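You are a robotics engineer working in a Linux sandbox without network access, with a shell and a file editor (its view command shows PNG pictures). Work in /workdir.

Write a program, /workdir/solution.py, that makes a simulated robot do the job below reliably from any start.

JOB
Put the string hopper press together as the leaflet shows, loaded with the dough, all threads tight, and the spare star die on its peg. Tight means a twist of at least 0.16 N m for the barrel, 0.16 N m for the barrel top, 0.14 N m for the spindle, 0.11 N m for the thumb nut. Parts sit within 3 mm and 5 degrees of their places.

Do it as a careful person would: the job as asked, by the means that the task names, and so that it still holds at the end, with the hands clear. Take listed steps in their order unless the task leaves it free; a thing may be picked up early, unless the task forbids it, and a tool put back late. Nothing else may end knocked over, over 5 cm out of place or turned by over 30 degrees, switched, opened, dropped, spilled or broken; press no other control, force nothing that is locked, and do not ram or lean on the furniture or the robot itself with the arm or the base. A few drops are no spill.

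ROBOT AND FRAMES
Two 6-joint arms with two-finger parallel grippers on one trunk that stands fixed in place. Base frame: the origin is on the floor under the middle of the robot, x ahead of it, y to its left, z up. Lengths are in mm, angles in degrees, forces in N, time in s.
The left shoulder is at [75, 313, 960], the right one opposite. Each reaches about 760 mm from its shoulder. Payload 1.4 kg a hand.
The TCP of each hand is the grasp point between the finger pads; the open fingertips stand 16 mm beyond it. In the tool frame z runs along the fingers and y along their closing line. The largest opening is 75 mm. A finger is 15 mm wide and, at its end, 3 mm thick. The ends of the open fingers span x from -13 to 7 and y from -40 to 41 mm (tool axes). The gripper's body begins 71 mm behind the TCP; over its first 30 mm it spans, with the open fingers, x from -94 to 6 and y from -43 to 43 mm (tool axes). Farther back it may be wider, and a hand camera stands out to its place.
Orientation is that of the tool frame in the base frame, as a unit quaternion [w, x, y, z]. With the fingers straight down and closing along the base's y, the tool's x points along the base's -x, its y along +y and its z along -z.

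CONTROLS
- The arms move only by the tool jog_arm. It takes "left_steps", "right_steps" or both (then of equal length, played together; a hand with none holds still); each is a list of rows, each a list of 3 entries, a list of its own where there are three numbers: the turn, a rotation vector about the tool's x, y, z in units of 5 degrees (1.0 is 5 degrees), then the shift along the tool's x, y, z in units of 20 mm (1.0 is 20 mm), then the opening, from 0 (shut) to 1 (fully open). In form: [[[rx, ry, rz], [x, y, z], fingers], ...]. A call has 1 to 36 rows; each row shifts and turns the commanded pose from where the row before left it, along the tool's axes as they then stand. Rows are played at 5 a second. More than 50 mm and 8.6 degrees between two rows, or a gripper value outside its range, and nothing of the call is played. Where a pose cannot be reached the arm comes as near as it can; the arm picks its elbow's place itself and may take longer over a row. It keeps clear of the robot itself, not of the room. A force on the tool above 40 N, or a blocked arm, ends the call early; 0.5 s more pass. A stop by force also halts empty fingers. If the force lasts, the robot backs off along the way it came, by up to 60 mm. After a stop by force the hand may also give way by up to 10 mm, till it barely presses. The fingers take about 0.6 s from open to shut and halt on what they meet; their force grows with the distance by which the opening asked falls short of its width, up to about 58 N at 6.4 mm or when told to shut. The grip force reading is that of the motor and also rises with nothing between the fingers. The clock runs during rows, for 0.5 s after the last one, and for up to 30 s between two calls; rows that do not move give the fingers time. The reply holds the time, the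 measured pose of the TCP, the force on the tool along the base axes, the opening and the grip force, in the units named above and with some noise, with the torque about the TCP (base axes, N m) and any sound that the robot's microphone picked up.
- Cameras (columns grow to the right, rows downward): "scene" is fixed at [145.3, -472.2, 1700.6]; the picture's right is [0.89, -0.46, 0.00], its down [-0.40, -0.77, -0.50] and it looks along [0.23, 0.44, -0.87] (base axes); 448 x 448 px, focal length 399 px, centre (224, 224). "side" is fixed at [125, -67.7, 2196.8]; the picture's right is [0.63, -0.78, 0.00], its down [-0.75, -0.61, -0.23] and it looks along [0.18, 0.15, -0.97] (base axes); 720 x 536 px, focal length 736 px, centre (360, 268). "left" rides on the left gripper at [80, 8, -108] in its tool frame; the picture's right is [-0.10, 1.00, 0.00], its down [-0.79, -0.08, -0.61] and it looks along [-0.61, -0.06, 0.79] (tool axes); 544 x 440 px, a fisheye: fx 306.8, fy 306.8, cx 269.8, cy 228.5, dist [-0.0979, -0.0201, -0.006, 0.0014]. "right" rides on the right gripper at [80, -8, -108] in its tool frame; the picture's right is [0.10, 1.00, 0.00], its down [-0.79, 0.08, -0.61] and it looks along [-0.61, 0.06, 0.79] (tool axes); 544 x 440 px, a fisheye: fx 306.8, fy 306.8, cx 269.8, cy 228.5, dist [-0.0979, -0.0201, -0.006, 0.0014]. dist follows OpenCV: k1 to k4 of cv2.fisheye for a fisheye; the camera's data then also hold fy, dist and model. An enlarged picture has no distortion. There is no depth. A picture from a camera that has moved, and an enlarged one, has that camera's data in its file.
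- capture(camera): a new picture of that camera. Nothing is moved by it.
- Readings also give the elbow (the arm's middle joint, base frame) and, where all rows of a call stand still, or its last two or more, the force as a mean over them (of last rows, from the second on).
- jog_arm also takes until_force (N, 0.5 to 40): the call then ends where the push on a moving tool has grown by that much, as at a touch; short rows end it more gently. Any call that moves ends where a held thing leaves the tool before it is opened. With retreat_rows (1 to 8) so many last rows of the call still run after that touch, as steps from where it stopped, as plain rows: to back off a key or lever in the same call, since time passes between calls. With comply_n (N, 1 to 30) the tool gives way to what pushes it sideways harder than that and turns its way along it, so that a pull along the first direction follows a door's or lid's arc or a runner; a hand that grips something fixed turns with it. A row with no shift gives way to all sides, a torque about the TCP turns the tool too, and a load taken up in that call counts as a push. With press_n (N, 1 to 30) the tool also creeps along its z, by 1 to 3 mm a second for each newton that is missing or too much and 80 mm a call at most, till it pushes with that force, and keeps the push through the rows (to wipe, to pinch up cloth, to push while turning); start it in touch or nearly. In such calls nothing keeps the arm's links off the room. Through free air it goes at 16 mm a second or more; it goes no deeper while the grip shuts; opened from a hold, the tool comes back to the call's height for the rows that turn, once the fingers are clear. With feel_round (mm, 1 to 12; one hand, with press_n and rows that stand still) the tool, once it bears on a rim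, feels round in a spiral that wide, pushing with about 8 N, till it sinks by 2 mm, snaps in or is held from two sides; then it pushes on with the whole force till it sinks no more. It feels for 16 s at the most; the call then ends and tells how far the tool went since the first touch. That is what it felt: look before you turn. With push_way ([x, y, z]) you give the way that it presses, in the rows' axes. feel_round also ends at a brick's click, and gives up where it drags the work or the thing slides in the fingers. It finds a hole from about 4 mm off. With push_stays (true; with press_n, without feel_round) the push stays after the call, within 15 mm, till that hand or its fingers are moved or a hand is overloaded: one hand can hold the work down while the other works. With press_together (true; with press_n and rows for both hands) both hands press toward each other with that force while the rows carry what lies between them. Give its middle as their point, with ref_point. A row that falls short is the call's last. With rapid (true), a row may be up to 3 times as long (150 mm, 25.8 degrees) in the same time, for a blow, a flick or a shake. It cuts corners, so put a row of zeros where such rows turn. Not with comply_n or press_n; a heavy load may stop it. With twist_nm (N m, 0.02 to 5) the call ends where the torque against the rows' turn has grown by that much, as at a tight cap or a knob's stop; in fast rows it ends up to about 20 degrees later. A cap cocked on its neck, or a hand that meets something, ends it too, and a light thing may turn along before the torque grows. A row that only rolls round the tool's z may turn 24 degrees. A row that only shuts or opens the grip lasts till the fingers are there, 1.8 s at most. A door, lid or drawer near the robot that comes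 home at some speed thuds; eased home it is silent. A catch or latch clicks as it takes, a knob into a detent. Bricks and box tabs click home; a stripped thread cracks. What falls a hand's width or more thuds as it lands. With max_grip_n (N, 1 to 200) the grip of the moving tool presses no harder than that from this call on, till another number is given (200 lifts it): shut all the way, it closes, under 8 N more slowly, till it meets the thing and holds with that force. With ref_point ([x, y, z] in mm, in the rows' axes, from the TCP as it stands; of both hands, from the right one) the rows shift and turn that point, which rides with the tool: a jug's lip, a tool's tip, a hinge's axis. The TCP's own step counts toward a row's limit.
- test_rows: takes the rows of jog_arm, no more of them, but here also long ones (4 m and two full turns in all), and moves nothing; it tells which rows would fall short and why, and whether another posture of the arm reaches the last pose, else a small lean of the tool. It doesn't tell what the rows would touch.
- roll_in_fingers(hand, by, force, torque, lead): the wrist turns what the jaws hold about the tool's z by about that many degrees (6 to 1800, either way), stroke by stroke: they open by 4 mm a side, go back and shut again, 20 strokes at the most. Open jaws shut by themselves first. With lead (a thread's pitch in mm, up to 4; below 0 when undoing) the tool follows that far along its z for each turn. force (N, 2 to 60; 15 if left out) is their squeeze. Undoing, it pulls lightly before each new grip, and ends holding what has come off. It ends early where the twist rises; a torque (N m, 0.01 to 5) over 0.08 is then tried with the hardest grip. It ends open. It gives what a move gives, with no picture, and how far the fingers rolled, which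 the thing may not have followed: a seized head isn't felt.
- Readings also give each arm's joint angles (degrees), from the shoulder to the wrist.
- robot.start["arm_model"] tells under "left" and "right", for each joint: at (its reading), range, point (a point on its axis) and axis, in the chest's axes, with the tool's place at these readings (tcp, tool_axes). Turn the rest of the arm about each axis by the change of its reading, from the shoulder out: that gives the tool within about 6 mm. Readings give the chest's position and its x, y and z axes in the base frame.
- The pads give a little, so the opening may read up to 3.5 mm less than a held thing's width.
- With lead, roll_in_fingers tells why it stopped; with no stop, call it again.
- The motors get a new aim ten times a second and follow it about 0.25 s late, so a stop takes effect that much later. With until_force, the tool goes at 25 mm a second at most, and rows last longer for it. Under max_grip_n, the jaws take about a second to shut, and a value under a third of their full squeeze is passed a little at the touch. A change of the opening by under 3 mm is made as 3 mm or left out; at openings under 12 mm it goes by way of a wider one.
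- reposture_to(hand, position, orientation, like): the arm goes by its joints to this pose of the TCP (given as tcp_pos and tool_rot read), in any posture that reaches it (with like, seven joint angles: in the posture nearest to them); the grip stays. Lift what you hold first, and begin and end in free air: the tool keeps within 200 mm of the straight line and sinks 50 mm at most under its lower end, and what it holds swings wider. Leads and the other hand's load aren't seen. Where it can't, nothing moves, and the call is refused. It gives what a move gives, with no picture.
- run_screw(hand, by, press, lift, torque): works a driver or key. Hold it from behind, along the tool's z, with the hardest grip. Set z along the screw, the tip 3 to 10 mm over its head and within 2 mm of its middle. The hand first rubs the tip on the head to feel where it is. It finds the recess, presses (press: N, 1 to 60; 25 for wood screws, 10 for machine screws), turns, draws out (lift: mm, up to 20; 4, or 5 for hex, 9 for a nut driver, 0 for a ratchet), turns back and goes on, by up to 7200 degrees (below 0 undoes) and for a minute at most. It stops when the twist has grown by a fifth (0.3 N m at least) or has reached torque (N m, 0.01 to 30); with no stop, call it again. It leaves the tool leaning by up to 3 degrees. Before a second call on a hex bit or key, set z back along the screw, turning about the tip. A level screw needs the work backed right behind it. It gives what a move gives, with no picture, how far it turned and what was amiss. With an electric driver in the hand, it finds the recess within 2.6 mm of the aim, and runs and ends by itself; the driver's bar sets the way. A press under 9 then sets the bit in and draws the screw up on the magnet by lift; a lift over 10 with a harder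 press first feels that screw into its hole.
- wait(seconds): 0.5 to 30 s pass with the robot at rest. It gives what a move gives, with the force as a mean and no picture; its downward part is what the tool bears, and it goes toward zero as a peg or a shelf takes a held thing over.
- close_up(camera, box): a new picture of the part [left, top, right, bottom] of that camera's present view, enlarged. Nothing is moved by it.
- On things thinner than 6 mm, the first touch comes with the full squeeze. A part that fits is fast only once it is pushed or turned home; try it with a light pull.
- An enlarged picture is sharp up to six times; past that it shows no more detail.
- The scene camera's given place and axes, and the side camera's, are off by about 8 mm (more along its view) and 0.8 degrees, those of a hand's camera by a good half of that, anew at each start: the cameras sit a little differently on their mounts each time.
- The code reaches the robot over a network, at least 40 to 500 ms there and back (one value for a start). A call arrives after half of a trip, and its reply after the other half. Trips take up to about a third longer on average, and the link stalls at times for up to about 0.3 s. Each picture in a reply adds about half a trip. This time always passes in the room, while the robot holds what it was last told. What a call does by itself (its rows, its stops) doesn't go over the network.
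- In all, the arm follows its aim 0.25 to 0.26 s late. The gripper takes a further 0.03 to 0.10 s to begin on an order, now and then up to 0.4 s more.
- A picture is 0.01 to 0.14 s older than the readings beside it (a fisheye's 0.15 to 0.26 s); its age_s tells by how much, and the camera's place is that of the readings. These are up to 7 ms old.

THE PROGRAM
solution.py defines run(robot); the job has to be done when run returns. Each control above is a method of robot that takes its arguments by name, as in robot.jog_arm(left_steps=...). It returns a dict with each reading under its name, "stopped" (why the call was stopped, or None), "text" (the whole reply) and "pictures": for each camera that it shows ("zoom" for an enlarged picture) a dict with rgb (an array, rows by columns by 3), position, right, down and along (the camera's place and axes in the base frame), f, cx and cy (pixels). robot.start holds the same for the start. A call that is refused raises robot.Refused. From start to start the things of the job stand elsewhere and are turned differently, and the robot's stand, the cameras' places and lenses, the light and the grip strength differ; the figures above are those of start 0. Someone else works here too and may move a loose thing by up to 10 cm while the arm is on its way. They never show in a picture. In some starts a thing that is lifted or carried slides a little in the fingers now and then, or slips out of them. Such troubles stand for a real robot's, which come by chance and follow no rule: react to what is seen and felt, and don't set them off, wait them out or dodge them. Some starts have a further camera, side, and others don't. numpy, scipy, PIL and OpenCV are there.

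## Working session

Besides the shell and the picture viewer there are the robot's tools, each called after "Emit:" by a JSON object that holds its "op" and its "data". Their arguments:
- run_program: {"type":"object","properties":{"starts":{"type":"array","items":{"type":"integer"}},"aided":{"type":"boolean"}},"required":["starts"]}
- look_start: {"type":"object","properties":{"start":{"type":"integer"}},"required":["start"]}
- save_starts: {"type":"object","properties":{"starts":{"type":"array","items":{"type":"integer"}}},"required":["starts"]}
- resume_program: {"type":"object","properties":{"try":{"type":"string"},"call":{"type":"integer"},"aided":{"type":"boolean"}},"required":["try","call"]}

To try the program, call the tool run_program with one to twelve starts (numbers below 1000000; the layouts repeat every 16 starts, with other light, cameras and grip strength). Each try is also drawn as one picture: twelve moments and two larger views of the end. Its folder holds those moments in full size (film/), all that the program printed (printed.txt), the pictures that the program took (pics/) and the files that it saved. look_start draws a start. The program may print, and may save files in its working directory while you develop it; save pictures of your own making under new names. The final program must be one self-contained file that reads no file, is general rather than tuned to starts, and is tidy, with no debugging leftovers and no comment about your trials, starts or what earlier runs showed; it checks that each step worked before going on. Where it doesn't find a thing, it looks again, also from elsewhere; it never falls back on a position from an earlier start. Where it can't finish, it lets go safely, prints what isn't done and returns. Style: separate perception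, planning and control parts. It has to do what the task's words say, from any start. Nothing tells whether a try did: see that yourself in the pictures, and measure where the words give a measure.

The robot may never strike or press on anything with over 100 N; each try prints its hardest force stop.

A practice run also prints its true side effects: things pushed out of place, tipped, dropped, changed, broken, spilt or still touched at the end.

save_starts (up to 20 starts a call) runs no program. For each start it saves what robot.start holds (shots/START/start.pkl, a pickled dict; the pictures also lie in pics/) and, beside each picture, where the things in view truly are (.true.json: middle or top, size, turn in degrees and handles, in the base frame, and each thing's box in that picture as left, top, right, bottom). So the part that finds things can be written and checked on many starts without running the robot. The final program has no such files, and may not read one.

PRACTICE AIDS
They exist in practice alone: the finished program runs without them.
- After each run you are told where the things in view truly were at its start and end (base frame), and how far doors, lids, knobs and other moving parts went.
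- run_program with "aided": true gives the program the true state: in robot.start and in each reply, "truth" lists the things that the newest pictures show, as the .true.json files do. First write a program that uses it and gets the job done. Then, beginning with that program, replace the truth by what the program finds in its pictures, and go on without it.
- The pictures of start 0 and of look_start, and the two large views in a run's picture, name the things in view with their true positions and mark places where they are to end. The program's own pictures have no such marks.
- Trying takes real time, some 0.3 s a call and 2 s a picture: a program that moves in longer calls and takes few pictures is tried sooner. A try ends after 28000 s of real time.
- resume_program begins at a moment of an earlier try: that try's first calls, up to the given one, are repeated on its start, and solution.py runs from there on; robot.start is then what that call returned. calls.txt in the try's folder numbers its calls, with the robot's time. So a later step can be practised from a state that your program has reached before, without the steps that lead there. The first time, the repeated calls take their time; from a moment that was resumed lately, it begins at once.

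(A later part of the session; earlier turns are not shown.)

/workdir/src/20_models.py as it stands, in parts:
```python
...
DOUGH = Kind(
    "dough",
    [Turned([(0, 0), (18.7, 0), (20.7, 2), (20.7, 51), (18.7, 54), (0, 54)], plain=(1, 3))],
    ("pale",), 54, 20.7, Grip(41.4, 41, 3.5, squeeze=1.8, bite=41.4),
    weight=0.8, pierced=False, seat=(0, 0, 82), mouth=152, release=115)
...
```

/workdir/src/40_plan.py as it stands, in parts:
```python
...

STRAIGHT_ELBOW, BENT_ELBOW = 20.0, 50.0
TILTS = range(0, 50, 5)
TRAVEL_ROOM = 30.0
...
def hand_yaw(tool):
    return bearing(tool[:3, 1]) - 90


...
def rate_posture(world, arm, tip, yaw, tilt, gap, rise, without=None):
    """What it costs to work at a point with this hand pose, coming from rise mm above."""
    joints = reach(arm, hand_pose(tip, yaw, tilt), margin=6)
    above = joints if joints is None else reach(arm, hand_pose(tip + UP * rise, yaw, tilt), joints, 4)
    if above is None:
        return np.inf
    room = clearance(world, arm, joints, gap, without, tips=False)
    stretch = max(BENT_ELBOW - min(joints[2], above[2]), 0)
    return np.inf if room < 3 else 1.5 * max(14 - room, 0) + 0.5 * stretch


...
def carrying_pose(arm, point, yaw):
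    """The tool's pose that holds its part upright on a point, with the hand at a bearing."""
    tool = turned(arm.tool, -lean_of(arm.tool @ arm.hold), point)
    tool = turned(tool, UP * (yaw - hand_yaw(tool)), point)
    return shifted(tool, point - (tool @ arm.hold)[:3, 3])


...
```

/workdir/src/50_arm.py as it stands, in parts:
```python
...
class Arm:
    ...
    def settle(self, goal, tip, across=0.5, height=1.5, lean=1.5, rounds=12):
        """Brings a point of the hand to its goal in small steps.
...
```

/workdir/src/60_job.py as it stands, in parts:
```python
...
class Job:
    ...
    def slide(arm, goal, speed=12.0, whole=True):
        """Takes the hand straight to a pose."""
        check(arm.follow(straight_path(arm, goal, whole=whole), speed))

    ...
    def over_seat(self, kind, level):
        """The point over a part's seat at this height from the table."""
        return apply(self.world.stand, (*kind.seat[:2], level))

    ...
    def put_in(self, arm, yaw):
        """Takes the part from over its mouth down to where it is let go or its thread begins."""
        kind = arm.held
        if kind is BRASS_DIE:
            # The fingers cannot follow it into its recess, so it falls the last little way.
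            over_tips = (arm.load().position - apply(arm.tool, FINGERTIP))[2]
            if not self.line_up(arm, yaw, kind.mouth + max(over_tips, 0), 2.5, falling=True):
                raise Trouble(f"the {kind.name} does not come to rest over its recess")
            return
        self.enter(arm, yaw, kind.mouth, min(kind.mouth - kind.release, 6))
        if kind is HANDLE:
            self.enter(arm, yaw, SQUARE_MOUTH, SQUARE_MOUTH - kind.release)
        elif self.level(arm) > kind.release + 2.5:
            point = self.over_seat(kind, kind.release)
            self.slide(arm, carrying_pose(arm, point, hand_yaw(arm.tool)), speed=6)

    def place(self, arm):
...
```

```bash
cd /workdir; cat src/20_models.py src/36_world.py
```

```text
# ======================================================================
# The kit and the hand. Each part has its own frame, with z up from its underside.
# ======================================================================

FULL_GAP = 75.0
PLATE = (-25.0, 183.6, 135.6, 30.0)     # middle along x, length, width, corner radius
PEG_X = -89.1                           # the stand's frame lies on the axis of its ring
RING_WIDTH, RING_TOP = 54.0, 82.0
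TRAY_FLOOR = 4.0
SQUARE_MOUTH = 241.5                    # the handle's height when it meets the spindle's square


@dataclass
class Grip:
    """How the fingers hold a part."""

    width: float                # the part's width there,
    height: float               # the height of the fingertips on it,
    leeway: float = 2.0         # and how far that may be off
    squeeze: float = 40.0
    bite: float = 9.0           # how much less than the width the fingers are asked for
    floor: float = 0.0          # the height of what lies under the fingertips

    @property
    def opening(self):
        return min(self.width + 22, FULL_GAP)

    def height_at(self, tilt):
        """The fingertips' height with the hand tilted, so that their low corners stay clear."""
        return max(self.height, self.floor + 1 + 6 * np.sin(np.radians(tilt)))


@dataclass(eq=False)
class Kind:
    """What is known of a part beforehand."""

    name: str
    shapes: list
    colours: tuple              # the colour classes that it shows
    height: float
    radius: float
    grip: Grip                  # for carrying it
    twirl: Grip = None          # for turning it down its thread
    tilt: float = 10.0          # the tilt of the hand that suits it best
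    weight: float = 0.0
    period: float = 0.0         # the turn after which it looks the same; 0 if it is round
    rest: float = TRAY_FLOOR    # the height over the table at which it waits
    holder: tuple = ()          # shapes that stay behind when it is taken
    patch: tuple = ()           # the shapes that show its colour, if not all do
    pierced: bool = None        # whether the middle of its top is a hole, if that tells it apart
    seat: tuple = (0, 0, 0)     # its place in the stand's frame
    mouth: float = 0.0          # the height of its underside when it first meets the press,
    play: float = 0.8           # how far aside it may be there,
    release: float = 0.0        # and the height at which it is let go or its thread begins
    rocking: float = 3.5        # how far it may lean in its seat
    pitch: float = 0.0
    tight: float = 0.0          # the twist in N m that it needs


def stand_shapes():
    x, length, width, corner = PLATE
    levels = ((2.0, 1.4), (3.4, 0.0), (10.3, 0.0), (11.7, 1.4))
    plate = [c for z, cut in levels
             for c in slab(x, 0, z, length - 2 * cut, width - 2 * cut, corner - cut)]
    shapes = [
        Block(plate, crease=60),
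        Turned([(20.4, 61), (36.03, 61), (36.03, 70), (27.02, 70), (27.02, 81.15), (26.4, 82),
                (24.8, 82), (24.1, 81.3), (24.1, 79), (20.4, 79), (20.4, 70)], plain=(5, 7)),
        Turned([(0, 11.7), (13, 11.7), (13, 19.8), (2.7, 19.8), (2.7, 27.8), (1.45, 29.9),
                (0, 29.9)], pose((PEG_X, 0, 0)))]
    for out in map(heading, (0, 120, 240)):
        shapes += [rod(out * 55.85 + UP * 18, out * 54.4 + UP * 38, 4.2),
                   rod(out * 52.6 + UP * 46, out * 38.7 + UP * 60, 4.2),
                   Turned([(0, 11.7), (7.9, 11.7), (5.95, 16.7), (0, 16.7)], pose(out * 56.1))]
    return shapes


def handle_shapes():
    shapes = [box((-11, 11), (-10.8, 10.8), (0, 7.7)), Lines(slab(0, 0, 7.7, 9.9, 9.9, 0))]
    rounding = [(3.9 * (1 - np.sin(a)), 3.9 * (1 - np.cos(a))) for a in np.radians((0, 30, 60, 90))]
    for side in (-1, 1):
        wood = [c for rise, cut in rounding for z in (rise, 15 - rise)
                for c in slab(41 * side, 0, z, 42 - 2 * cut, 17.8 - 2 * cut, 3.9 - cut, 3)]
        shapes += [Block(wood, crease=89), box((11 * side, 20 * side), (-7, 7), (1.2, 6.7))]
    return shapes


STAND = Kind(
    "stand", stand_shapes(), ("red", "brass"), RING_TOP, 130, Grip(RING_WIDTH, 76.5, squeeze=50),
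    period=360, rest=0)
STAR_DIE = Kind(
    "star die", [disc(23.5, 0, 3)], ("pale",), 3, 23.5, Grip(47, -2.5, 1.5, 20, floor=-10),
    weight=0.3, rest=14, pierced=True, seat=(PEG_X, 0, 19.8), mouth=29.9, release=21)
BRASS_DIE = Kind(
    "brass die", [disc(23.5, 0.45, 2.55)], ("brass",), 3, 23.5, Grip(47, -1.3, 1, 20, floor=-10),
    tilt=0, weight=0.3, rest=14, seat=(0, 0, 79), mouth=82, release=82, rocking=1.8)
BARREL = Kind(
    "barrel",
    [Turned([(27.5, 0), (30.55, 0), (30.55, 15.1), (26.5, 18.4), (26.5, 80.8), (25.2, 82),
             (22.45, 82), (22.45, 12), (27.5, 12)], plain=(5,))],
    ("brass",), 82, 31, Grip(53.2, 52, 4), Grip(53.2, 52, 4),
    weight=3.3, seat=(0, 0, 70), mouth=82, release=76, pitch=2, tight=0.16)
DOUGH = Kind(
    "dough",
    [Turned([(0, 0), (18.7, 0), (20.7, 2), (20.7, 51), (18.7, 54), (0, 54)], plain=(1, 3))],
    ("pale",), 54, 20.7, Grip(41.4, 41, 3.5, squeeze=1.8, bite=41.4),
    weight=0.8, pierced=False, seat=(0, 0, 82), mouth=152, release=115)
PISTON = Kind(
    "piston",
    [Turned([(0, 0), (20.1, 0), (21.5, 1.4), (21.5, 8), (8, 8), (8, 24), (0, 24)], plain=(1,))],
    ("pale",), 24, 21.5, Grip(16, 13, 2.5, 30, floor=8),
    weight=0.5, pierced=False, seat=(0, 0, 136), mouth=152, release=138)
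TOP = Kind(
    "barrel top",
    [Turned([(27, 0), (30, 0), (30, 20), (26, 24), (11, 24), (11, 36), (6.5, 36), (5.3, 34.8),
             (5.3, 10), (27, 10)], plain=(7, 8, 9))],
    ("brass",), 36, 30, Grip(22, 27, 1.5, 45, floor=24.5), Grip(60, 7, 2.5),
    weight=1.8, seat=(0, 0, 142), mouth=152, release=148, pitch=2, tight=0.16)
SPINDLE = Kind(
    "spindle",
    [Turned([(0, 0), (3.7, 0), (4.95, 1.3), (4.95, 60), (11.95, 60), (11.95, 72), (2.92, 72),
             (2.92, 89), (2, 90.3), (0, 90.3)], plain=(1, 3, 6, 7)),
     Block([*slab(0, 0, 72, 8.56, 8.56, 0.6, 1), *slab(0, 0, 78.9, 8.56, 8.56, 0.6, 1),
            *slab(0, 0, 79.5, 7.36, 7.36, 0)], crease=30)],
    ("pale",), 90, 12, Grip(24, 60), Grip(24, 60, squeeze=55),
    weight=0.8, period=90, holder=(Turned([(6.2, 0), (11, 0), (11, 22), (6.2, 22)]),),
    patch=(Turned([(0, 60), (12, 60), (12, 72), (4, 72), (3, 90), (0, 90)]),),
    seat=(0, 0, 162), mouth=178, play=1.4, release=174, pitch=3, tight=0.14)
HANDLE = Kind(
    "cross handle", handle_shapes(), ("wood", "pale"), 15, 63, Grip(21.6, 2, 1.2),
    weight=0.6, period=180, seat=(0, 0, 234), mouth=252.3, release=235.5)
NUT = Kind(
    "thumb nut", [Turned([(0, 0), (11, 0), (11, 20), (6, 24), (0, 24)])],
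    ("brass",), 24, 11, Grip(22, 14, 1.5, 45), Grip(22, 13, 1.5, 60),
    weight=0.5, seat=(0, 0, 242), mouth=252.3, release=248, pitch=1, tight=0.11)
PARTS = (STAR_DIE, BRASS_DIE, BARREL, DOUGH, PISTON, TOP, SPINDLE, HANDLE, NUT)


@cache
def held_shapes(kind, gap):
    """A part's shapes between fingers that close along its y. The dough gives in the grip."""
    if kind is not DOUGH:
        return kind.shapes
    ring = np.array([heading(angle) for angle in np.arange(0, 360, 7.5)]) * (1, gap / kind.grip.width, 0)
    return [Block(np.vstack([ring * r + UP * z for r, z in kind.shapes[0].profile if r]), crease=30)]


FINGERTIP = np.array([0.6, 0.0, 16.0])      # the middle between the fingers' ends, in tool axes
FINGER_FRONT = 6.55
# Cuts through a finger: z, back edge inside and outside, thickness in front and at the back.
FINGER_CUTS = ((16.0, -5.3, -5.3, 2.96, 2.96), (-10.65, -28.1, -28.1, 7.14, 7.04),
               (-32.0, -42.7, -48.7, 15.6, 14.65), (-50.0, -96.0, -96.0, 23.0, 18.0),
               (-60.0, -96.0, -96.0, 23.0, 18.0))
# Balls (x, y, z, radius) round the gripper's body, its camera and the wrist.
HAND_BALLS = np.array([(x, y, -80, 22) for x in (-80, -45, -10) for y in (-42, -14, 14, 42)]
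                      + [(88, y, -120, 26) for y in (-12, 12)] + [(45, 0, -135, 28)]
                      + [(-44, 0, z, 48) for z in (-130, -170, -210, -240)], float)


def finger_cut(index, gap, side):
    z, inner_back, outer_back, front, back = FINGER_CUTS[index]
    y = gap / 2 + 0.0246 * (FINGERTIP[2] - z)
    return np.array([(FINGER_FRONT, side * y, z), (inner_back, side * y, z),
                     (outer_back, side * (y + back), z), (FINGER_FRONT, side * (y + front), z)])


def hand_shapes(gap):
    """The gripper as its camera sees it; only the fingers' ends are modelled closely."""
    seams = [cut[0] for cut in FINGER_CUTS[1:]]
    pieces = [[Block(np.vstack([finger_cut(i, gap, side), finger_cut(i + 1, gap, side)]), 170, seams)
               for side in (-1, 1)] for i in range(len(FINGER_CUTS) - 1)]
    body = box((-100, 12), (-66, 66), (-200, -56))
    return [*pieces[0], *pieces[1], Group([*pieces[2], *pieces[3], body], blank=True)]


@cache
def hand_balls(gap):
    """Balls (x, y, z, radius) that cover the hand's surface, in tool axes."""
    points = []
    for side in (-1, 1):
        for i, rows in enumerate((6, 3, 3)):
            for share in np.arange(rows + (i == 2)) / rows:
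                cut = (1 - share) * finger_cut(i, gap, side) + share * finger_cut(i + 1, gap, side)
                for a, b in (cut[:2], cut[2:]):
                    points += list(np.linspace(a, b, 2 + int(norm(a - b) / 9)))
    return np.vstack([np.c_[points, np.zeros(len(points))], HAND_BALLS])


# How a part may slip in the fingers: by how much it drops, and by how much it pivots.
SLIPS = [(drop, pivot) for pivot in (0, -9, 9, -18, 18) for drop in (0, 7, -7)]


class World:
    """What is known of the table: the press so far, the loose parts, and the bare top."""

    CELL = 5.0

    def __init__(self, reckoner):
        self.reckoner = reckoner
        self.fitted = {}        # the parts in the press, with their poses in the stand's frame
        self.loose = {}         # the other parts, with their poses,
        self.trust = {}         # how sure these are,
        self.sightings = []     # all places where one seemed to be,
        self.refuted = []       # and those where it turned out not to be
        self.tried = []         # the places and bearings at which a hand has tried the present part
        axes = [np.arange(low, high, self.CELL) for low, high in WORK_AREA]
        self.cells = np.stack(np.meshgrid(*axes, indexing="ij"), -1)
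        self.bare = np.zeros(self.cells.shape[:2], bool)

    @property
    def stand(self):
        return self.reckoner.stand

    @property
    def table(self):
        return self.reckoner.table

    def press(self, without=None, doubted=None):
        """The press as it stands. A doubted part hides what is behind it, but shows no edges."""
        return Group([*STAND.shapes, *(Group(kind.shapes, frame, blank=kind is doubted)
                                       for kind, frame in self.fitted.items()
                                       if kind is not without)], self.stand)

    def others(self, without=None):
        return [waiting(kind, frame) for kind, frame in self.loose.items() if kind is not without]

    def obstacles(self, without=None):
        return [*([] if without is STAND else [self.press(without)]), *self.others(without)]

    def map_bare_table(self, view):
        points = np.c_[self.cells.reshape(-1, 2), np.full(self.bare.size, self.table)]
        green = pick_pixels(view.colour("green"), view.project(points))[:, 0] > 0.6
        steep = unit(view.eye - points)[:, 2] > 0.5
        self.bare |= (green & steep & view.shows(points)).reshape(self.bare.shape)

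    def fix_hand(self, arm, view, doubted=None, slide=4.0, guess=None):
        """Finds the hand's pose against the press from a picture of it. Tells if that worked.

        If the press does not look as expected, it may have slid or turned on the table.
        """
        state, guess = (arm.side, arm.joints, arm.play), self.stand if guess is None else guess

        def fit(start, slide, doubt=False):
            press = self.press(doubted=doubted)
            spread = self.reckoner.sight_model(*state)[1]
            if doubt:
                press.pose, spread = start, spread + np.diag([64, 64, 0, 0, 0, 25])
            return fit_edges(view, press, spread, self.others(), slide, 20 if doubt else 14, start)

        seen = best = fit(self.stand, slide)
        for turn, slide in ((0, 4), (0, 20), (-12, 10), (12, 10), (-24, 10), (24, 10)):
            if best.support < 0.82:
                other = fit(nudged(guess, np.r_[0, 0, 0, UP * turn]), slide, doubt=True)
                best = max(best, other, key=lambda fit: fit.support)
        if best.support > max(seen.support + 0.08, 0.7):
            self.reckoner.allow_for(*state, best.pose)
            seen = fit(best.pose, 0)
        if seen.support > 0.7:
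            self.reckoner.take_in(*state, seen)
            arm.place_view(view)
        return seen.support > 0.7

    def fix_part(self, view, kind, slide=10.0):
        """Finds a loose part's exact pose from a close picture. Tells if it is there."""
        expected = waiting(kind, self.loose[kind])
        spread = (slide, slide, 0.6 * slide, 0.4, 0.4, 5 if kind.period > 90 else 0.01)
        seen = fit_in_depth(view, expected, spread, self.obstacles(kind), slide, 0.85)
        coloured = match_colour(view, kind, Group([], seen.pose), 2)[0] > 0.2
        there = seen.support > (0.55 if coloured else 0.8)
        if there:
            self.loose[kind] = upright(*seen.pose[:3, 3], yaw_of(seen.pose))
        return there

    def fix_height(self, view, kind):
        """Checks how far down its thread a part has come. Tells if it stands on the axis."""
        body = Group(kind.shapes, self.stand @ self.fitted[kind])
        seen = fit_edges(view, body, (0.3, 0.3, 3, 0.3, 0.3, 0.01), [self.press(kind)], reach=14)
        level = seen.pose[2, 3] - self.table
        if seen.support > 0.55 and abs(level - self.fitted[kind][2, 3]) > 0.8:
            self.fitted[kind][2, 3] = level - 0.3
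        return seen.support > 0.55

    def find_in_seat(self, view, kind):
        """Where a part lies in or near its seat, or None; and whether it is truly seated."""
        seat = self.stand @ pose(kind.seat, self.fitted[kind][:3, :3])
        if kind is DOUGH:
            return None, self.holds_dough(view)
        spread = (1.5, 1.5, 3, 2, 2, 5 if kind is HANDLE else 0.01)
        seen = fit_edges(view, Group(kind.shapes, seat), spread, [self.press(kind)], reach=20)
        if seen.support < 0.55:
            return None, False
        miss, sight = difference(seen.pose, seat), unit(seat[:3, 3] - view.eye)
        return seen.pose, (norm(np.cross(sight, miss[:3])) < 1.8 and abs(sight @ miss[:3]) < 4
                           and norm(miss[3:5]) < kind.rocking)

    def holds_dough(self, view):
        """Whether the dough's top shows deep in the barrel, with bare wall above it."""
        top, shares = DOUGH.seat[2] + DOUGH.height, []
        for radius, level in ((12, top), (22, top + 9)):
            points = apply(self.stand, [radius * heading(a) + UP * level for a in range(0, 360, 10)])
            points = points[view.shows(points) & ~self.press(DOUGH).hides(points, view.eye)]
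            if len(points) < 4:
                return False
            shares.append(pick_pixels(view.colour("pale"), view.project(points)).mean())
        return shares[0] > 0.5 > shares[1]

    def fix_square(self, view):
        """Finds how the spindle's square is turned, by the bearing of its level edges."""
        frame = fit_edges(view, Group(SPINDLE.shapes[:1], self.stand @ self.fitted[SPINDLE]),
                          (2, 2, 2, 0.3, 0.3, 0.01), slide=3, reach=10).pose
        square, stud = (view.silhouette(Group([disc(*size)], frame))
                        for size in ((6, 71.5, 79), (3.8, 79.5, 95)))
        pixels = np.argwhere(square > stud)[:, ::-1].astype(float)
        slopes = np.stack([(view.sample(pixels + step, 1.4) - view.sample(pixels - step, 1.4)).sum(1)
                           for step in np.eye(2)], 1)
        here, along = (view.on_level(pixels + step, frame[2, 3] + 76)
                       for step in (0, unit(slopes[:, ::-1] * (1, -1))))
        bearings = bearing((along - here).T)
        # Upright edges look like level ones that run along the line of sight.
        across = np.abs(wrap(bearings - bearing(frame[:3, 3] - view.eye), 180)) > 30
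        weights = np.linalg.norm(slopes, axis=1) * across
        yaw = max(np.arange(0, 90, 0.5),
                  key=lambda yaw: weights @ np.exp(-(wrap(bearings - yaw, 90) / 3.5) ** 2))
        self.fitted[SPINDLE] = upright(*SPINDLE.seat, yaw - yaw_of(self.stand))

    def find_stand(self, *views):
        """Searches pictures for the stand. Returns the pose that it seems to have, or None."""
        for view in views:
            score, frame = search_stand(view, self.table)
            if score > 0.45:
                return frame
        return None

    def find_parts(self, view):
        """Searches a picture for all loose parts, and weighs that against what was seen before."""
        for old in self.sightings:
            if norm(old.middle - view.eye) < 480 and view.shows(around(old.middle, 30)).all():
                old.score *= 0.7
        for kind in (kind for kind in PARTS if kind not in self.fitted):
            for score, frame in search(view, kind, self.table):
                new = Sighting(kind, frame, score * (1 - 0.6 * ramp(norm(frame[:3, 3] - view.eye), 430, 750)))
                new.score *= 0.6 ** sum(map(new.repeats, self.refuted))
                same = [new, *filter(new.repeats, self.sightings)]
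                self.sightings = [other for other in self.sightings if other not in same]
                self.sightings.append(max(same, key=lambda other: other.score))
        self.sightings = [other for other in self.sightings if other.score > 0.2
                          and self.press().distance([other.middle])[0] > 0.6 * min(other.kind.radius, 25)]
        chosen = best_reading(self.sightings)
        self.loose = {sighting.kind: sighting.pose for sighting in chosen}
        self.trust = {sighting.kind: sighting.score for sighting in chosen}

    def knows(self, kind):
        return kind in self.loose and self.trust[kind] > SURE

    def refute(self, kind):
        """A part is not where it was thought to be."""
        self.refuted.append(Sighting(kind, self.loose.pop(kind)))
        self.sightings = [other for other in self.sightings if not other.repeats(self.refuted[-1])]

    def remove(self, kind):
        """A part has been taken from the table. Returns where it was."""
        taken = Sighting(kind, self.loose.pop(kind))
        self.sightings = [other for other in self.sightings if not other.excludes(taken)]
        return taken.pose

    def restore(self, kind, frame):
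        """A part has been set down on the table."""
        self.loose[kind], self.trust[kind] = frame, 1.0
        self.sightings.append(Sighting(kind, frame))


def fit_camera_mount(arm, view):
    """Corrects the camera's place on the hand by where it shows the fingers. Tells if it could."""
    hand, view.screens = view.screens[0], []
    about_camera = carry_twist(view.eye, hand.position)
    spread = about_camera @ np.diag([3, 3, 3, 0.3, 0.3, 0.3]) ** 2 @ about_camera.T
    seen = fit_in_depth(view, hand, spread, (), 12, 0.92)
    if seen.support > 0.8:
        arm.mount = inverse(seen.pose) @ view.pose
    arm.place_view(view)
    return seen.support > 0.8


def fit_hold(arm, view, obstacles=()):
    """Finds how the part sits in the fingers, also after it has slid. Tells if it could."""
    shapes, tip = view.screens.pop().shapes, apply(arm.tool, FINGERTIP)

    def fit(frame, spread, slide, reach):
        axes = carry_twist(tip, frame[:3, 3]) @ np.kron(np.eye(2), arm.tool[:3, :3])
        covariance = axes @ np.diag(np.square(spread)) @ axes.T
        return fit_edges(view, Group(shapes, frame), covariance, obstacles, slide, reach)

    def merit(seen):
        return seen.support - 0.004 * norm(difference(seen.pose, expected))

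    expected = arm.tool @ arm.first_hold
    seen = best = fit(expected, (1.5, 1, 1.5, 1, 2, 2), 3, 14)
    for drop, pivot in SLIPS:
        if merit(best) < 0.85:
            start = turned(shifted(expected, -UP * drop), pivot * arm.tool[:3, 1], tip)
            best = max(best, fit(start, (4, 1.5, 4, 1.5, 5, 2), 6, 20), key=merit)
    if merit(best) > merit(seen) + 0.05:
        seen = fit(best.pose, (4, 1.5, 4, 1.5, 5, 2), 0, 10)
        arm.first_hold = inverse(arm.tool) @ seen.pose
    if seen.support > 0.45:
        arm.hold = inverse(arm.tool) @ seen.pose
    arm.place_view(view)
    return seen.support > 0.45


def around(point, radius):
    """Points that span a ball, for a picture to take in."""
    return point + radius * np.vstack([np.eye(3), -np.eye(3)])
```

```bash
cd /workdir; cat src/30_fit.py src/32_search.py
```

```text
# ======================================================================
# Perception: pictures, and fitting models to their edges
# ======================================================================

PIXEL_MIDDLE = 0.5
FIELD_ANGLE = 1.25      # radians off a camera's axis up to which its lens model is trusted
EDGE_CONTRAST = 12.0
FAINTEST_EDGE = 0.2
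EDGE_NOISE = 1.2        # pixels


def camera_pose(picture):
    axes = np.array([picture["right"], picture["down"], picture["along"]], float).T
    return pose(picture["position"], Rotation.from_matrix(axes).as_matrix())


def pick_pixels(image, pixels):
    """The image's channels at pixels of any array shape, interpolated."""
    flat = np.asarray(pixels, np.float32).reshape(-1, 2)
    padded = np.resize(flat, (len(flat) // 512 + 1, 512, 2))
    values = cv2.remap(image, padded, None, cv2.INTER_LINEAR, borderMode=cv2.BORDER_REPLICATE)
    values = values.reshape(len(padded) * 512, -1)
    return values[:len(flat)].reshape(*pixels.shape[:-1], values.shape[1])


def ramp(values, low, high):
    return np.clip((values - low) / (high - low), 0, 1)


class View:
    """A picture, with the pose of its camera and the things known to stand before it."""

    def __init__(self, picture, frame=None):
        self.rgb = picture["rgb"]
        self.height, self.width = self.rgb.shape[:2]
        self.f = float(picture["f"])
        self.centre = np.array([picture["cx"], picture["cy"]], float) - PIXEL_MIDDLE
        self.dist = np.array(picture["dist"], float) if "dist" in picture else None
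        self.pose = camera_pose(picture) if frame is None else frame
        self.screens = []
        self.smoothed, self.classes = {}, {}

    @property
    def eye(self):
        return self.pose[:3, 3]

    def bend(self, angle):
        k1, k2, k3, k4 = self.dist
        square = angle * angle
        return angle * (1 + square * (k1 + square * (k2 + square * (k3 + square * k4))))

    def project(self, points):
        """Pixels of points in the base frame; far outside the picture for those not in sight."""
        local = apply(inverse(self.pose), np.atleast_2d(points))
        radial = np.maximum(np.hypot(local[:, 0], local[:, 1]), 1e-9)
        angle = np.arctan2(radial, local[:, 2])
        limited = np.minimum(angle, FIELD_ANGLE)
        spread = np.tan(limited) if self.dist is None else self.bend(limited)
        spread = np.where(angle > FIELD_ANGLE, 20.0, spread)
        return self.centre + local[:, :2] * (self.f * spread / radial)[:, None]

    def rays(self, pixels):
        flat = (np.atleast_2d(pixels) - self.centre) / self.f
        if self.dist is not None:
            radial = np.maximum(np.linalg.norm(flat, axis=1), 1e-9)
            angles = np.linspace(0, FIELD_ANGLE, 200)
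            flat = flat * (np.tan(np.interp(radial, self.bend(angles), angles)) / radial)[:, None]
        return unit(np.c_[flat, np.ones(len(flat))]) @ self.pose[:3, :3].T

    def on_level(self, pixels, z):
        """Where the sight lines through these pixels meet the height z."""
        rays = self.rays(pixels)
        return self.eye + rays * ((z - self.eye[2]) / np.minimum(rays[:, 2], -1e-6))[:, None]

    def inside(self, pixels, margin=2):
        return ((pixels >= margin) & (pixels <= (self.width - 1 - margin,
                                                 self.height - 1 - margin))).all(-1)

    def shows(self, points):
        return self.inside(self.project(points)) & ~Group(self.screens).hides(points, self.eye)

    def scale(self, point):
        """Pixels for a millimetre at this point."""
        return self.f / norm(point - self.eye)

    def sample(self, pixels, blur=0.8):
        """Colours at these pixels, with the dark tones stretched."""
        if blur not in self.smoothed:
            tones = 100 * np.log(self.rgb.astype(np.float32) + 60)
            self.smoothed[blur] = cv2.GaussianBlur(tones, (0, 0), blur)
        return pick_pixels(self.smoothed[blur], pixels)

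    def colour(self, *names):
        """How much each pixel belongs to one of these colour classes, from 0 to 1."""
        if not self.classes:
            rgb = cv2.GaussianBlur(self.rgb.astype(np.float32), (0, 0), 0.8) + 4
            hue, saturation, value = cv2.split(cv2.cvtColor(rgb, cv2.COLOR_RGB2HSV))
            hue = wrap(hue)
            green = ramp(rgb[..., 1] / np.maximum(rgb[..., 0], rgb[..., 2]), 1.04, 1.10)
            self.classes = {
                "green": green * ramp(value, 35, 55),
                "red": ramp(abs(hue - 3), 15, 9) * ramp(saturation, 0.32, 0.45),
                "wood": ramp(abs(hue - 22), 15, 10) * ramp(saturation, 0.3, 0.4),
                "brass": ramp(abs(hue - 43), 22, 15) * ramp(saturation, 0.36, 0.5),
                "pale": ramp(saturation, 0.34, 0.24) * ramp(value, 100, 135) * (1 - green)}
        return np.max([self.classes[name] for name in names], 0).astype(np.float32)

    def stencil(self, *names):
        """The same view, with these colour classes white and all else black."""
        view = copy(self)
        view.rgb, view.smoothed = np.dstack([200 * self.colour(*names)] * 3), {}
        return view

    @cached_property
    def blind(self):
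        """The pixels in which the hand or what it holds is in the way."""
        size = (self.width // 6, self.height // 6)
        pixels = (np.stack(np.meshgrid(*map(np.arange, size)), -1).reshape(-1, 2) + 0.5) * 6
        hidden = Group(self.screens).hides(self.eye + 400 * self.rays(pixels), self.eye)
        mask = cv2.dilate(hidden.reshape(size[::-1]).astype(np.float32), np.ones((2, 2)))
        return cv2.resize(mask, (self.width, self.height))

    def silhouette(self, body):
        mask = np.zeros((self.height, self.width), np.uint8)
        for hull in body.hulls():
            corners = np.round(16 * self.project(hull)).astype(np.int32)
            cv2.fillConvexPoly(mask, cv2.convexHull(corners), 1, cv2.LINE_8, 4)
        return mask


class Outline:
    """The edges of one body that one view should show."""

    def __init__(self, view, body, obstacles=(), spacing=5.0):
        self.view, self.body = view, body
        step = max(spacing / view.scale(body.position), 0.5)
        points, tangents = body.edges(view.eye, step)
        seen = view.inside(view.project(points), 4)
        seen[seen] = ~Group([body, *obstacles]).hides(points[seen], view.eye)
        self.points = apply(inverse(body.pose), points[seen])
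        self.tangents = tangents[seen] @ body.pose[:3, :3]

    def __len__(self):
        return len(self.points)

    def place(self):
        """The edge points in the base frame, their pixels, and the edges' normals there."""
        points = apply(self.body.pose, self.points)
        pixels = self.view.project(points)
        ahead = self.view.project(points + 0.1 * self.tangents @ self.body.pose[:3, :3].T)
        along = unit(ahead - pixels)
        return points, pixels, np.c_[-along[:, 1], along[:, 0]]

    def contrast(self, pixels, normals, blur):
        """How strongly the picture changes across the edges at these pixels, from 0 to 1."""
        along = normals[..., ::-1] * (1, -1) * 1.5 * blur
        change = sum(self.view.sample(pixels + 0.7 * blur * normals + k * along, blur)
                     - self.view.sample(pixels - 0.7 * blur * normals + k * along, blur)
                     for k in (-1, 1))
        strength = np.linalg.norm(change, axis=-1) / 2
        return strength / (strength + EDGE_CONTRAST) * self.view.inside(pixels)

    def offsets(self, reach):
        """For each point, the way along its normal to the likeliest edge, and its worth."""
        _, pixels, normals = self.place()
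        blur = 0.8 if reach < 5 else 1.4 if reach < 10 else 2.4
        count = np.ceil(reach / blur * 1.6)
        steps = np.arange(-count, count + 1) * blur / 1.6
        strength = self.contrast(pixels[:, None] + steps[:, None] * normals[:, None],
                                 normals[:, None], blur)
        before, middle, after = strength[:, :-2], strength[:, 1:-1], strength[:, 2:]
        peak = (middle >= before) & (middle > after) & (middle > FAINTEST_EDGE)
        way = steps[1:-1] + (blur / 3.2) * (before - after) / np.minimum(
            before - 2 * middle + after, -1e-6)
        merit = np.where(peak, middle * np.exp(-2.0 * (steps[1:-1] / reach) ** 2), 0)
        rows, best = np.arange(len(pixels)), merit.argmax(1)
        return way[rows, best] * peak[rows, best], (middle * peak)[rows, best]

    def support(self, reach=2.0):
        """The share of the edge points that have an edge of the picture close by."""
        if len(self) < 8:
            return 0.0
        way, worth = self.offsets(max(reach, 2.0) + 1)
        return float(np.mean((worth > 0) & (np.abs(way) < reach)))

    def best_shift(self, reach):
        """The shift in the picture, up to reach pixels, that suits the edges best."""
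        _, pixels, normals = self.place()
        every = slice(None, None, max(1, len(pixels) // 150))
        shift = np.zeros(2)
        while reach > 2:
            blur = 0.8 if reach < 12 else 1.4 if reach < 24 else 2.4
            count = np.ceil(reach / blur / 1.5)
            line = np.arange(-count, count + 1) * blur * 1.5
            grid = shift + np.stack(np.meshgrid(line, line), -1).reshape(-1, 2)
            scores = self.contrast(pixels[every] + grid[:, None], normals[None, every], blur)
            shift = grid[scores.mean(1).argmax()]
            reach = 0 if blur == 0.8 else 2.5 * blur
        return shift


@dataclass
class Fit:
    """Where a body was seen, how surely, and the share of its edges that bear it out."""

    pose: np.ndarray
    covariance: np.ndarray
    support: float


def fit_edges(view, expected, spread, obstacles=(), slide=0.0, reach=8.0, start=None):
    """Moves a body from its expected pose, or from start, till it lies on the picture's edges.

    spread is the expected pose's covariance, or its six standard deviations. The body is first
    slid across the picture by up to slide mm; then edges are sought up to reach pixels away.
    """
    covariance = np.asarray(spread, float)
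    covariance = covariance if covariance.ndim == 2 else np.diag(covariance ** 2)
    prior = np.linalg.inv(covariance)
    body = Group(expected.shapes, expected.pose if start is None else start)
    obstacles = [*view.screens, *obstacles]
    outline = Outline(view, body, obstacles)
    if slide and len(outline) >= 8:
        middle = outline.place()[0].mean(0)
        shift = outline.best_shift(min(slide * view.scale(middle), 90))
        ray = view.rays(view.project(middle) + shift)[0]
        body.pose = shifted(body.pose, view.eye + ray * norm(middle - view.eye) - middle)
    reaches = [r for r in (20, 14, 10, 7, 5, 3, 2, 2) if r <= reach]
    for stage, radius in enumerate(reaches):
        if stage == len(reaches) - 2 or (stage == 0 and slide) or radius == 10:
            outline = Outline(view, body, obstacles)
        if len(outline) < 8:
            return Fit(expected.pose, covariance, 0.0)
        _, pixels, normals = outline.place()
        way, worth = outline.offsets(radius)
        found = pixels + way[:, None] * normals
        for _ in range(3):
            points = apply(body.pose, outline.points)
            pixels = view.project(points)
            gradient = np.stack([((view.project(points + 0.05 * axis) - pixels) * normals).sum(1)
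                                 for axis in np.eye(3)], 1) / 0.05
            rates = np.c_[gradient, np.radians(np.cross(points - body.position, gradient))]
            miss = ((found - pixels) * normals).sum(1)
            weight = worth / (1 + (3 * miss / radius) ** 2) ** 2 / max(EDGE_NOISE, radius / 2) ** 2
            matrix = prior + rates.T @ (rates * weight[:, None])
            vector = prior @ difference(expected.pose, body.pose) + rates.T @ (miss * weight)
            body.pose = nudged(body.pose, np.linalg.solve(matrix, vector))
    return Fit(body.pose, np.linalg.inv(matrix), outline.support())


def fit_in_depth(view, expected, spread, obstacles, slide, enough):
    """Like fit_edges, but from nearer and farther starts too, till the support is enough."""
    sight, best = unit(expected.position - view.eye), None
    for share in (0, -0.5, 0.5, -1, 1):
        start = shifted(expected.pose, share * slide * sight)
        seen = fit_edges(view, expected, spread, obstacles, slide, 20, start)
        best = seen if best is None or seen.support > best.support else best
        if best.support > enough:
            break
    return best


# ======================================================================
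# Perception: searching a picture for a part
# ======================================================================

WORK_AREA = ((120.0, 800.0), (-560.0, 640.0))       # what the arms can reach of the table
SURE = 0.5      # the score over which a sighting needs no other to bear it out


def in_work_area(point):
    return all(low < value < high for value, (low, high) in zip(point, WORK_AREA))


def waiting(kind, frame):
    """The part as it waits to be taken."""
    return Group([*kind.shapes, Group(kind.holder, blank=True)], frame)


def match_colour(view, kind, body, reach=0):
    """Slides the part's silhouette by up to reach pixels to where its colour fills it and ends.

    Returns a score of at most 1, and the shift.
    """
    shape = view.silhouette(Group(kind.patch or kind.shapes, body.pose))
    left, top, width, height = cv2.boundingRect(shape)
    rim = max(2, int(0.12 * np.sqrt(shape.sum())))
    if not 12 < shape.sum() < 0.5 * shape.size:
        return 0.0, np.zeros(2)
    pad = rim + reach

    def window(image, margin):
        image = cv2.copyMakeBorder(image, pad, pad, pad, pad, cv2.BORDER_CONSTANT, value=0)
        return image[top + pad - margin:top + pad + height + margin,
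                     left + pad - margin:left + pad + width + margin].astype(np.float32)

    inner = window(shape, rim)
    outer = cv2.dilate(inner, cv2.getStructuringElement(cv2.MORPH_ELLIPSE, (2 * rim + 1,) * 2)) - inner
    seen = window(1 - view.blind, pad)
    colour = window(view.colour(*kind.colours), pad) * seen
    filled, spilt = (cv2.matchTemplate(colour, mask, cv2.TM_CCORR) / np.maximum(
        cv2.matchTemplate(seen, mask, cv2.TM_CCORR), 0.75 * mask.sum()) for mask in (inner, outer))
    _, score, _, place = cv2.minMaxLoc(filled - spilt)
    return score, np.array(place, float) - reach


def colour_candidates(view, kind, table):
    """Poses at which patches of the part's colour could be the part, the likeliest first."""
    mask = (view.colour(kind.colours[0]) * (1 - view.blind) > 0.5).astype(np.uint8)
    mask = cv2.morphologyEx(mask, cv2.MORPH_CLOSE, np.ones((3, 3)))
    _, _, stats, middles = cv2.connectedComponentsWithStats(mask)
    lift = UP * kind.height * (0.2 if kind is STAND else 0.7)
    level, found = table + kind.rest + lift[2], []
    for (_, _, width, height, area), middle in zip(stats[1:], middles[1:]):
        spot = view.on_level(middle, level)[0]
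        size = view.scale(spot) * kind.radius
        if not in_work_area(spot) or not 0.1 * size < np.sqrt(area) < 3 * size + 60 * view.scale(spot):
            continue
        tried = []
        for yaw in np.arange(0, kind.period, 12) if kind.period > 90 else [0]:
            body = Group(kind.shapes, pose(spot - lift, UP * yaw))
            for reach in (int(max(width / 2, height / 2, size)), 3):
                score, shift = match_colour(view, kind, body, reach)
                moved = view.on_level(view.project(body.position + lift) + shift, level)[0]
                body.pose[:3, 3] = moved - lift
                if score < 0.2:
                    break
            tried.append((score, body.pose))
        found += sorted(tried, key=lambda item: -item[0])[:3]
    return [frame for score, frame in sorted(found, key=lambda item: -item[0]) if score > 0.25]


def rate_sighting(view, kind, frame):
    """How well edges and colour bear out that the part is at this pose, from 0 to 1."""
    body = waiting(kind, frame)
    score = Outline(view, body, view.screens).support(1.2) * match_colour(view, kind, body, 1)[0]
    if kind.pierced is not None:
        middle, beside = (view.sample(view.project(apply(frame, points))).mean(1) for points in (
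            [UP * kind.height], [UP * kind.height + 0.6 * kind.grip.width / 2 * heading(angle)
                                 for angle in range(0, 360, 45)]))
        dark = ramp(np.median(beside) - middle[0], 10, 30)
        score *= 0.5 + 0.5 * (dark if kind.pierced else 1 - dark)
    return max(score, 0)


def search(view, kind, table):
    """Poses at which a loose part may be, each after its score."""
    spread = (15, 15, 5, 0.5, 0.5, 10 if kind.period > 90 else 0.01)
    frames = [fit_edges(view, waiting(kind, frame), spread, reach=5).pose
              for frame in colour_candidates(view, kind, table)[:4]]
    return [(rate_sighting(view, kind, frame), frame) for frame in frames]


def search_stand(view, table):
    """The score and the pose of the likeliest stand, with the camera's pose known only roughly.

    Its plate is first laid on the outline of the red patch, and then tried both ways round.
    """
    spread, patch, best = (25, 25, 22, 3.5, 3.5, 10), view.stencil(*STAND.colours), (0.0, None)
    half_turn = turned(np.eye(4), UP * 180, np.array([PLATE[0], 0, 0]))
    for frame in colour_candidates(view, STAND, table)[:6]:
        plate = Group([STAND.shapes[0], Group(STAND.shapes[1:], blank=True)], frame)
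        for flip in (np.eye(4), half_turn):
            plate.pose = frame = frame @ flip
            for _ in range(2):
                frame = fit_edges(patch, plate, spread, reach=20, start=frame).pose
            seen = fit_edges(view, waiting(STAND, plate.pose), spread, reach=10, start=frame).pose
            best = max(best, (rate_sighting(view, STAND, seen), seen), key=lambda item: item[0])
            if best[0] > 0.65:
                return best
    return best


@dataclass(eq=False)
class Sighting:
    """A place where a part seems to be."""

    kind: Kind
    pose: np.ndarray
    score: float = 1.0

    @property
    def middle(self):
        return apply(self.pose, UP * self.kind.height / 2)

    def repeats(self, other):
        return self.kind is other.kind and norm(self.middle - other.middle) < 20

    def excludes(self, other):
        """Whether the two cannot both be right."""
        room = max(25, 0.75 * (min(self.kind.radius, 31) + min(other.kind.radius, 31)))
        return self.kind is other.kind or norm((self.middle - other.middle)[:2]) < room or any(
            waiting(a.kind, a.pose).distance([b.middle])[0] < 5 for a, b in ((self, other), (other, self)))


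def best_reading(sightings):
    """The sightings that go together and are the surest as a whole."""
    if not sightings:
        return []
    one = np.eye(len(sightings))
    rivals = [one[i] + one[j] for i, a in enumerate(sightings) for j, b in enumerate(sightings[:i])
              if a.excludes(b)]
    chosen = milp([-sighting.score ** 3 for sighting in sightings], integrality=1,
                  constraints=LinearConstraint([*one, *rivals], ub=1)).x
    return [sighting for sighting, share in zip(sightings, chosen) if share > 0.5]
```

```bash
cd /workdir; cat dev/hooks.py; cat dev/full.py; cat dev/build.sh dev/res.sh
```

```text
# ---------------- dev hooks (never part of the final program)
import pickle,time,os,traceback,json
RAW=open('raw.log','w',buffering=1)
np.set_printoptions(precision=2,suppress=True,linewidth=170)
LOG=open('dev.log','w',buffering=1);CALLS=[0];PIC=[0];T0=time.time();LAST={};SAVE_RAW=False
def log(*a): print('[%d]'%CALLS[0],*a,file=LOG)
def say(*a): log(*a);print(*a)
class Counting:
    def __init__(s,robot): s._r=robot;s.start=robot.start;s.Refused=robot.Refused
    def __getattr__(s,n):
        f=getattr(s._r,n)
        def g(**k):
            r=f(**k);CALLS[0]+=1;LAST[n]=r
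            for t in r.get('truth',[]) if isinstance(r.get('truth'),list) else []: LAST['T'+t['name']]=t
            extra=[l for l in r['text'].split('\n') if not l.startswith(('clock','left_','right_','chest','left joints','right joints','truth'))]
            if n not in('capture','close_up') and (r.get('stopped') or extra): log('TEXT',n,r.get('stopped'),extra)
            return r
        return g
def overlay(view,bodies):
    im=view.rgb[...,::-1].copy()
    for b in bodies:
        o=Outline(view,b,[x for x in [*view.screens,*bodies] if x is not b])
        if len(o)<1: continue
        _,px,n=o.place();way,w=o.offsets(3)
        for p,a,b in zip(px,way,w):
            cv2.circle(im,tuple(np.round(p*16).astype(int)),12,(255,255,0) if b>0 and abs(a)<1.5 else (255,0,255),-1,cv2.LINE_AA,4)
    return im[::-1,::-1].copy()
_fit=fit_edges
def fit_edges(view,expected,spread,obstacles=(),slide=0.0,reach=8.0,start=None):
    r=_fit(view,expected,spread,obstacles,slide,reach,start)
    import sys
    who=sys._getframe(1).f_code.co_name
    if who=='fit': who=sys._getframe(2).f_code.co_name
    if who!='search':
        if not hasattr(view,'n'): view.n=CALLS[0];view.drawn=[]
        view.drawn=[d for d in view.drawn if d[0]!=who]+[(who,Group(expected.shapes,r.pose))]
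        sc=view.screens;view.screens=sc[:1];im=overlay(view,[d[1] for d in view.drawn]);view.screens=sc
        cv2.imwrite('v%04d.jpg'%view.n,im.astype(np.uint8),[1,92])
        log('fit',who,'sup %.2f'%r.support,'d',difference(r.pose,expected.pose),'sd',np.diag(r.covariance)**.5)
    return r
_note=Arm.note
def note(s,reply):
    j0=s.joints;_note(s,reply);import sys
    f=sys._getframe(2);who=f.f_code.co_name+'<'+f.f_back.f_code.co_name
    if sys._getframe(1).f_code.co_name=='look':
        who='LOOK'
    log(s.side[0],who,'t%.0f'%reply['clock'],'tip',apply(s.tool,FINGERTIP).round(1),'lag',s.order-s.ease,'mv',s.joints-j0,'gap',s.gap,reply[s.side+'_grip_force'],'f',np.array(reply.get(s.side+'_mean force',reply[s.side+'_contact_force'])).round(1),'m',reply[s.side+'_moment'])
    RAW.write(json.dumps([CALLS[0],s.side,who,reply[s.side+'_joint angles'],reply[s.side+'_tcp_pos'],reply[s.side+'_tool_rot'],s.order.round(3).tolist(),s.joints.round(3).tolist()])+'\n')
Arm.note=note
KINDS={k.name:k for k in (STAND,*PARTS)}
ARMKEYS=('first_hold','mount','joints','order','gap','asked_gap','play','hold','lens','source','mishaps')
def dump(job,name):
    w=job.world;r=w.reckoner
    d=dict(calls=CALLS[0],sightings=[(x.kind.name,x.pose,x.score) for x in w.sightings],trust={k.name:v for k,v in w.trust.items()},working=job.working.side,middle=job.middle,parked=[a.side for a in job.parked],rk=(r.errors,r.covariance,r.stand),fitted={k.name:v for k,v in w.fitted.items()},loose={k.name:v for k,v in w.loose.items()},bare=w.bare,
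      arms={h:({k:getattr(a,k) for k in ARMKEYS},a.held and a.held.name) for h,a in job.arms.items()},start={k:v for k,v in job.robot.start.items() if k!='truth'})
    pickle.dump(d,open(name+'.pkl','wb'));log('CHECKPOINT',name,CALLS[0],'real %.0fs'%(time.time()-T0))
def restore(robot,path):
    d=pickle.load(open(path,'rb'));robot=Counting(robot);robot.start=d['start'];job=Job(robot);w=job.world;r=w.reckoner;CALLS[0]=d['calls']
    r.errors,r.covariance,r.stand=d['rk'];w.fitted={KINDS[k]:v for k,v in d['fitted'].items()};w.loose={KINDS[k]:v for k,v in d['loose'].items()};w.bare=d['bare']
    w.trust={k:d.get('trust',{}).get(k.name,.6) for k in PARTS}
    w.sightings=[Sighting(KINDS[k],p,c) for k,p,c in d.get('sightings',())]
    job.working=job.arms[d.get('working','right')];job.middle=d.get('middle',0);job.parked={job.arms[s] for s in d.get('parked',())}
    for h,(a,held) in d['arms'].items():
        for k,v in a.items():
            if k in ARMKEYS: setattr(job.arms[h],k,v)
        job.arms[h].held=held and KINDS[held]
    return job
TRUE={'stand':'press stand','dough':'dough roll'}
def true(kind):
    t=LAST.get('T'+TRUE.get(kind.name,kind.name));return t and (t['centre'],t['foot_top_z'],t['yaw'],t['tilt'])
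def guarded(f):
    def run(robot):
        try: f(robot)
        except Exception: say(*[f"{f.name}:{f.lineno}" for f in traceback.extract_tb(__import__("sys").exc_info()[2])],traceback.format_exc().splitlines()[-1][:200])
    return run
def rel(kind):
    t=true(kind);s=true(STAND)
    if not t or not s: return 'no truth'
    ring=np.array(s[0][:2])+25*heading(s[2])[:2];seat=ring+kind.seat[0]*heading(s[2])[:2]
    return 'off %s z %d yaw %d tilt %d stand %s %d'%((np.array(t[0][:2])-seat).round(),t[1][0]-720,wrap(t[2]-s[2]),t[3],ring.round(),s[2])
_look=Arm.look;_place=Arm.place_view;JOB=[];RECS=open('looks.pkl','wb')
def record(s,v):
    if not JOB: return
    w=JOB[0].world
    pickle.dump(dict(n=CALLS[0],side=s.side,f=v.f,centre=v.centre,position=list(v.read),pose=v.pose,tool=s.tool,gap=s.gap,held=s.held and s.held.name,hold=s.hold,stand=w.stand,
      fitted={k.name:x for k,x in w.fitted.items()},loose={k.name:x for k,x in w.loose.items()},truth={k[1:]:t for k,t in LAST.items() if k[0]=='T'}),RECS);RECS.flush()
_vinit=View.__init__
def vinit(s,picture,frame=None): _vinit(s,picture,frame);s.read=picture['position']
View.__init__=vinit
def place(s,v): _place(s,v);record(s,v);return v
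Arm.place_view=place
_jinit=Job.__init__
def jinit(s,robot): _jinit(s,robot);JOB[:]=[s]
Job.__init__=jinit
def watch(name):
    f=getattr(Job,name)
    def g(s,*a,**k):
        kind=next((x for x in a if isinstance(x,Kind)),None) or next((x.held for x in a if isinstance(x,Arm)),None)
        try: r=f(s,*a,**k)
        except Trouble as t:
            log('TROUBLE',name,kind and kind.name,t,kind and true(kind));raise
        log('WATCH',name,kind and kind.name,'est z %.1f'%s.world.fitted[kind][2,3] if kind in s.world.fitted else '',kind and rel(kind),r if isinstance(r,(bool,float)) else '')
        if name in('fit','prepare','draw_stand_near','take','place'): dump(s,'cp%04d_%s_%s'%(CALLS[0],name,kind.name.split()[-1] if kind else ''))
        return r
    setattr(Job,name,g)
for _n in ('prepare','draw_stand_near','locate','take','bring','put_in','start_thread','place','confirm','see_thread','tighten','screw_home','fit','step_back','put_back','drag_stand','learn_arm'): watch(_n)
_fp=World.find_parts
def fp(s,v):
    _fp(s,v);log('CLAIMS',*['%s %.2f(%d)'%(k.name,s.trust[k],norm(f[:2,3]-true(k)[0][:2]) if true(k) else -1) for k,f in s.loose.items()])
World.find_parts=fp
_run=run
@guarded
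def run(robot):
    _run(Counting(robot));say('calls',CALLS[0],'real %.0fs'%(time.time()-T0))
#!/bin/bash
cd /workdir; cat src/*.py dev/hooks.py "$1" > solution.py; python3 -m py_compile solution.py
#!/bin/bash
# usage: dev/res.sh runs/X/cpNNNN_....pkl [last part word]  -> solution.py goes on from that checkpoint
cat > /workdir/dev/res_driver.py <<P
@guarded
def run(robot):
    job=restore(robot,'/workdir/$1');last='$2'
    todo=[k for k in PARTS if k not in job.world.fitted]
    if '_place_' in '$1': todo=[list(job.world.fitted)[-1]]+todo
    try:
        if '_prepare_' in '$1': job.draw_stand_near()
        for k in todo:
            job.world.tried.clear();job.persist('to fit the '+k.name,job.fit,k)
            if last and k.name.endswith(last): break
    except (Trouble,robot.Refused) as t: say('Stopped',t)
    job.withdraw();say('calls',CALLS[0])
P
/workdir/dev/build.sh dev/res_driver.py
```

```bash
cd /workdir; cat > /tmp/e.py <<'E'
import sys
sys.path.insert(0,'/workdir/dev'); from ed import *
sub('src/40_plan.py','''STRAIGHT_ELBOW, BENT_ELBOW = 20.0, 50.0
''','''STRAIGHT_ELBOW, BENT_ELBOW, STEADY_ELBOW = 20.0, 50.0, 75.0
''')
sub('src/40_plan.py','''    """What it costs to work at a point with this hand pose, coming from rise mm above."""
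''','''    """What it costs to work at a point with this hand pose, coming from rise mm above.

    At the press, where no part is left out, the fine work wants the elbow bent further.
    """
''')
sub('src/40_plan.py','''    stretch = max(BENT_ELBOW - min(joints[2], above[2]), 0)
    return''','''    stretch = max(BENT_ELBOW - min(joints[2], above[2]), 0)
    stretch += 0.5 * max(STEADY_ELBOW - joints[2], 0) * (without is None)
    return''')
sub('src/60_job.py','''            point = self.over_seat(kind, kind.release)
            self.slide(arm, carrying_pose(arm, point, hand_yaw(arm.tool)), speed=6)
''','''            goal = carrying_pose(arm, self.over_seat(kind, kind.release), hand_yaw(arm.tool))
            self.slide(arm, goal, speed=6)
            if kind is DOUGH:
                arm.settle(goal, arm.hold[:3, 3], across=0.7, height=4, lean=3, rounds=5)
''')
E
python3 /tmp/e.py; cd dev; sed -n 1,40p t3.py; timeout 500 python3 t3.py 2>&1 | tail -20
```

```text
from core import *
d=pickle.load(open('/workdir/runs/014_start11/prep.pkl','rb'))
KINDS={k.name:k for k in (STAND,*PARTS)}
class R: start=d['start']
job=Job(R);w=job.world;r=w.reckoner;r.errors,r.covariance,r.stand=d['rk'];w.bare=d['bare'];w.loose={KINDS[k]:v for k,v in d['loose'].items()}
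for h in SIDES:
  for k,v in d['arms'][h][0].items(): k in ('mount','joints','order','play') and setattr(job.arms[h],k,v)
print(w.stand[:3,3]);sh=plan_drag(w,job.arms);print(sh);print([norm((a.foot-w.stand[:3,3])[:2]) for a in job.arms.values()])
for k in PARTS:
    t=time.time()
    try:
        a,tilt,yaw=plan_grasp(w,job.arms.values(),k);c,y=plan_seating(w,a,k,tilt);print(k.name,a.side,tilt,round(yaw),'seat',round(c,1),round(y-outward(a,w.stand[:3,3])),'%.1fs'%(time.time()-t),end=' ')
    except Trouble as e: print(e)
    w.fitted[k]=pose(k.seat);del w.loose[k]
    if k.pitch:
        print([(h,np.round(plan_strokes(w,job.arms[h],job.grip_point(k)+UP*6,x,hover_height(k,k.twirl)))) for h in SIDES for x in (180,60)],end='')
    print()
[418.36 124.06 717.76]
None
[399.13389707544565, 555.1418686139951]
star die left 10 24 seat 6.0 -87 0.3s 
brass die left 0 8 seat 2.8 0 0.1s 
barrel left 35 -34 seat 0.0 60 1.2s [('left', array([  10., -131.,   84.])), ('left', array([  10., -131.,   84.])), ('right', array([ 35., -10., 110.])), ('right', array([25., 10., 90.]))]
dough left 10 21 seat 0.0 0 0.0s 
piston left 10 -45 seat 3.9 0 1.6s 
barrel top left 10 9 seat 0.0 60 0.0s [('left', array([  10., -131.,   84.])), ('left', array([  10., -131.,   84.])), ('right', array([ 45., -15., 115.])), ('right', array([30.,  5., 95.]))]
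spindle right 45 17 seat 5.0 20 1.0s [('left', array([  10., -116.,   64.])), ('left', array([  10., -116.,   64.])), ('right', array([ 45.,  -5., 105.])), ('right', array([35., 15., 85.]))]
cross handle left 35 273 seat 3.7 323 0.6s 
thumb nut left 25 -52 seat 0.0 60 1.0s [('left', array([ 20., -96.,  44.])), ('left', array([ 15., -86.,  34.])), ('right', array([45.,  5., 95.])), ('right', array([40., 10., 90.]))]
```

```bash
cd /workdir; dev/build.sh dev/full.py; rm -rf dev/old/src_0800; cp -r src dev/old/src_0800
```

```text
(no output)
```

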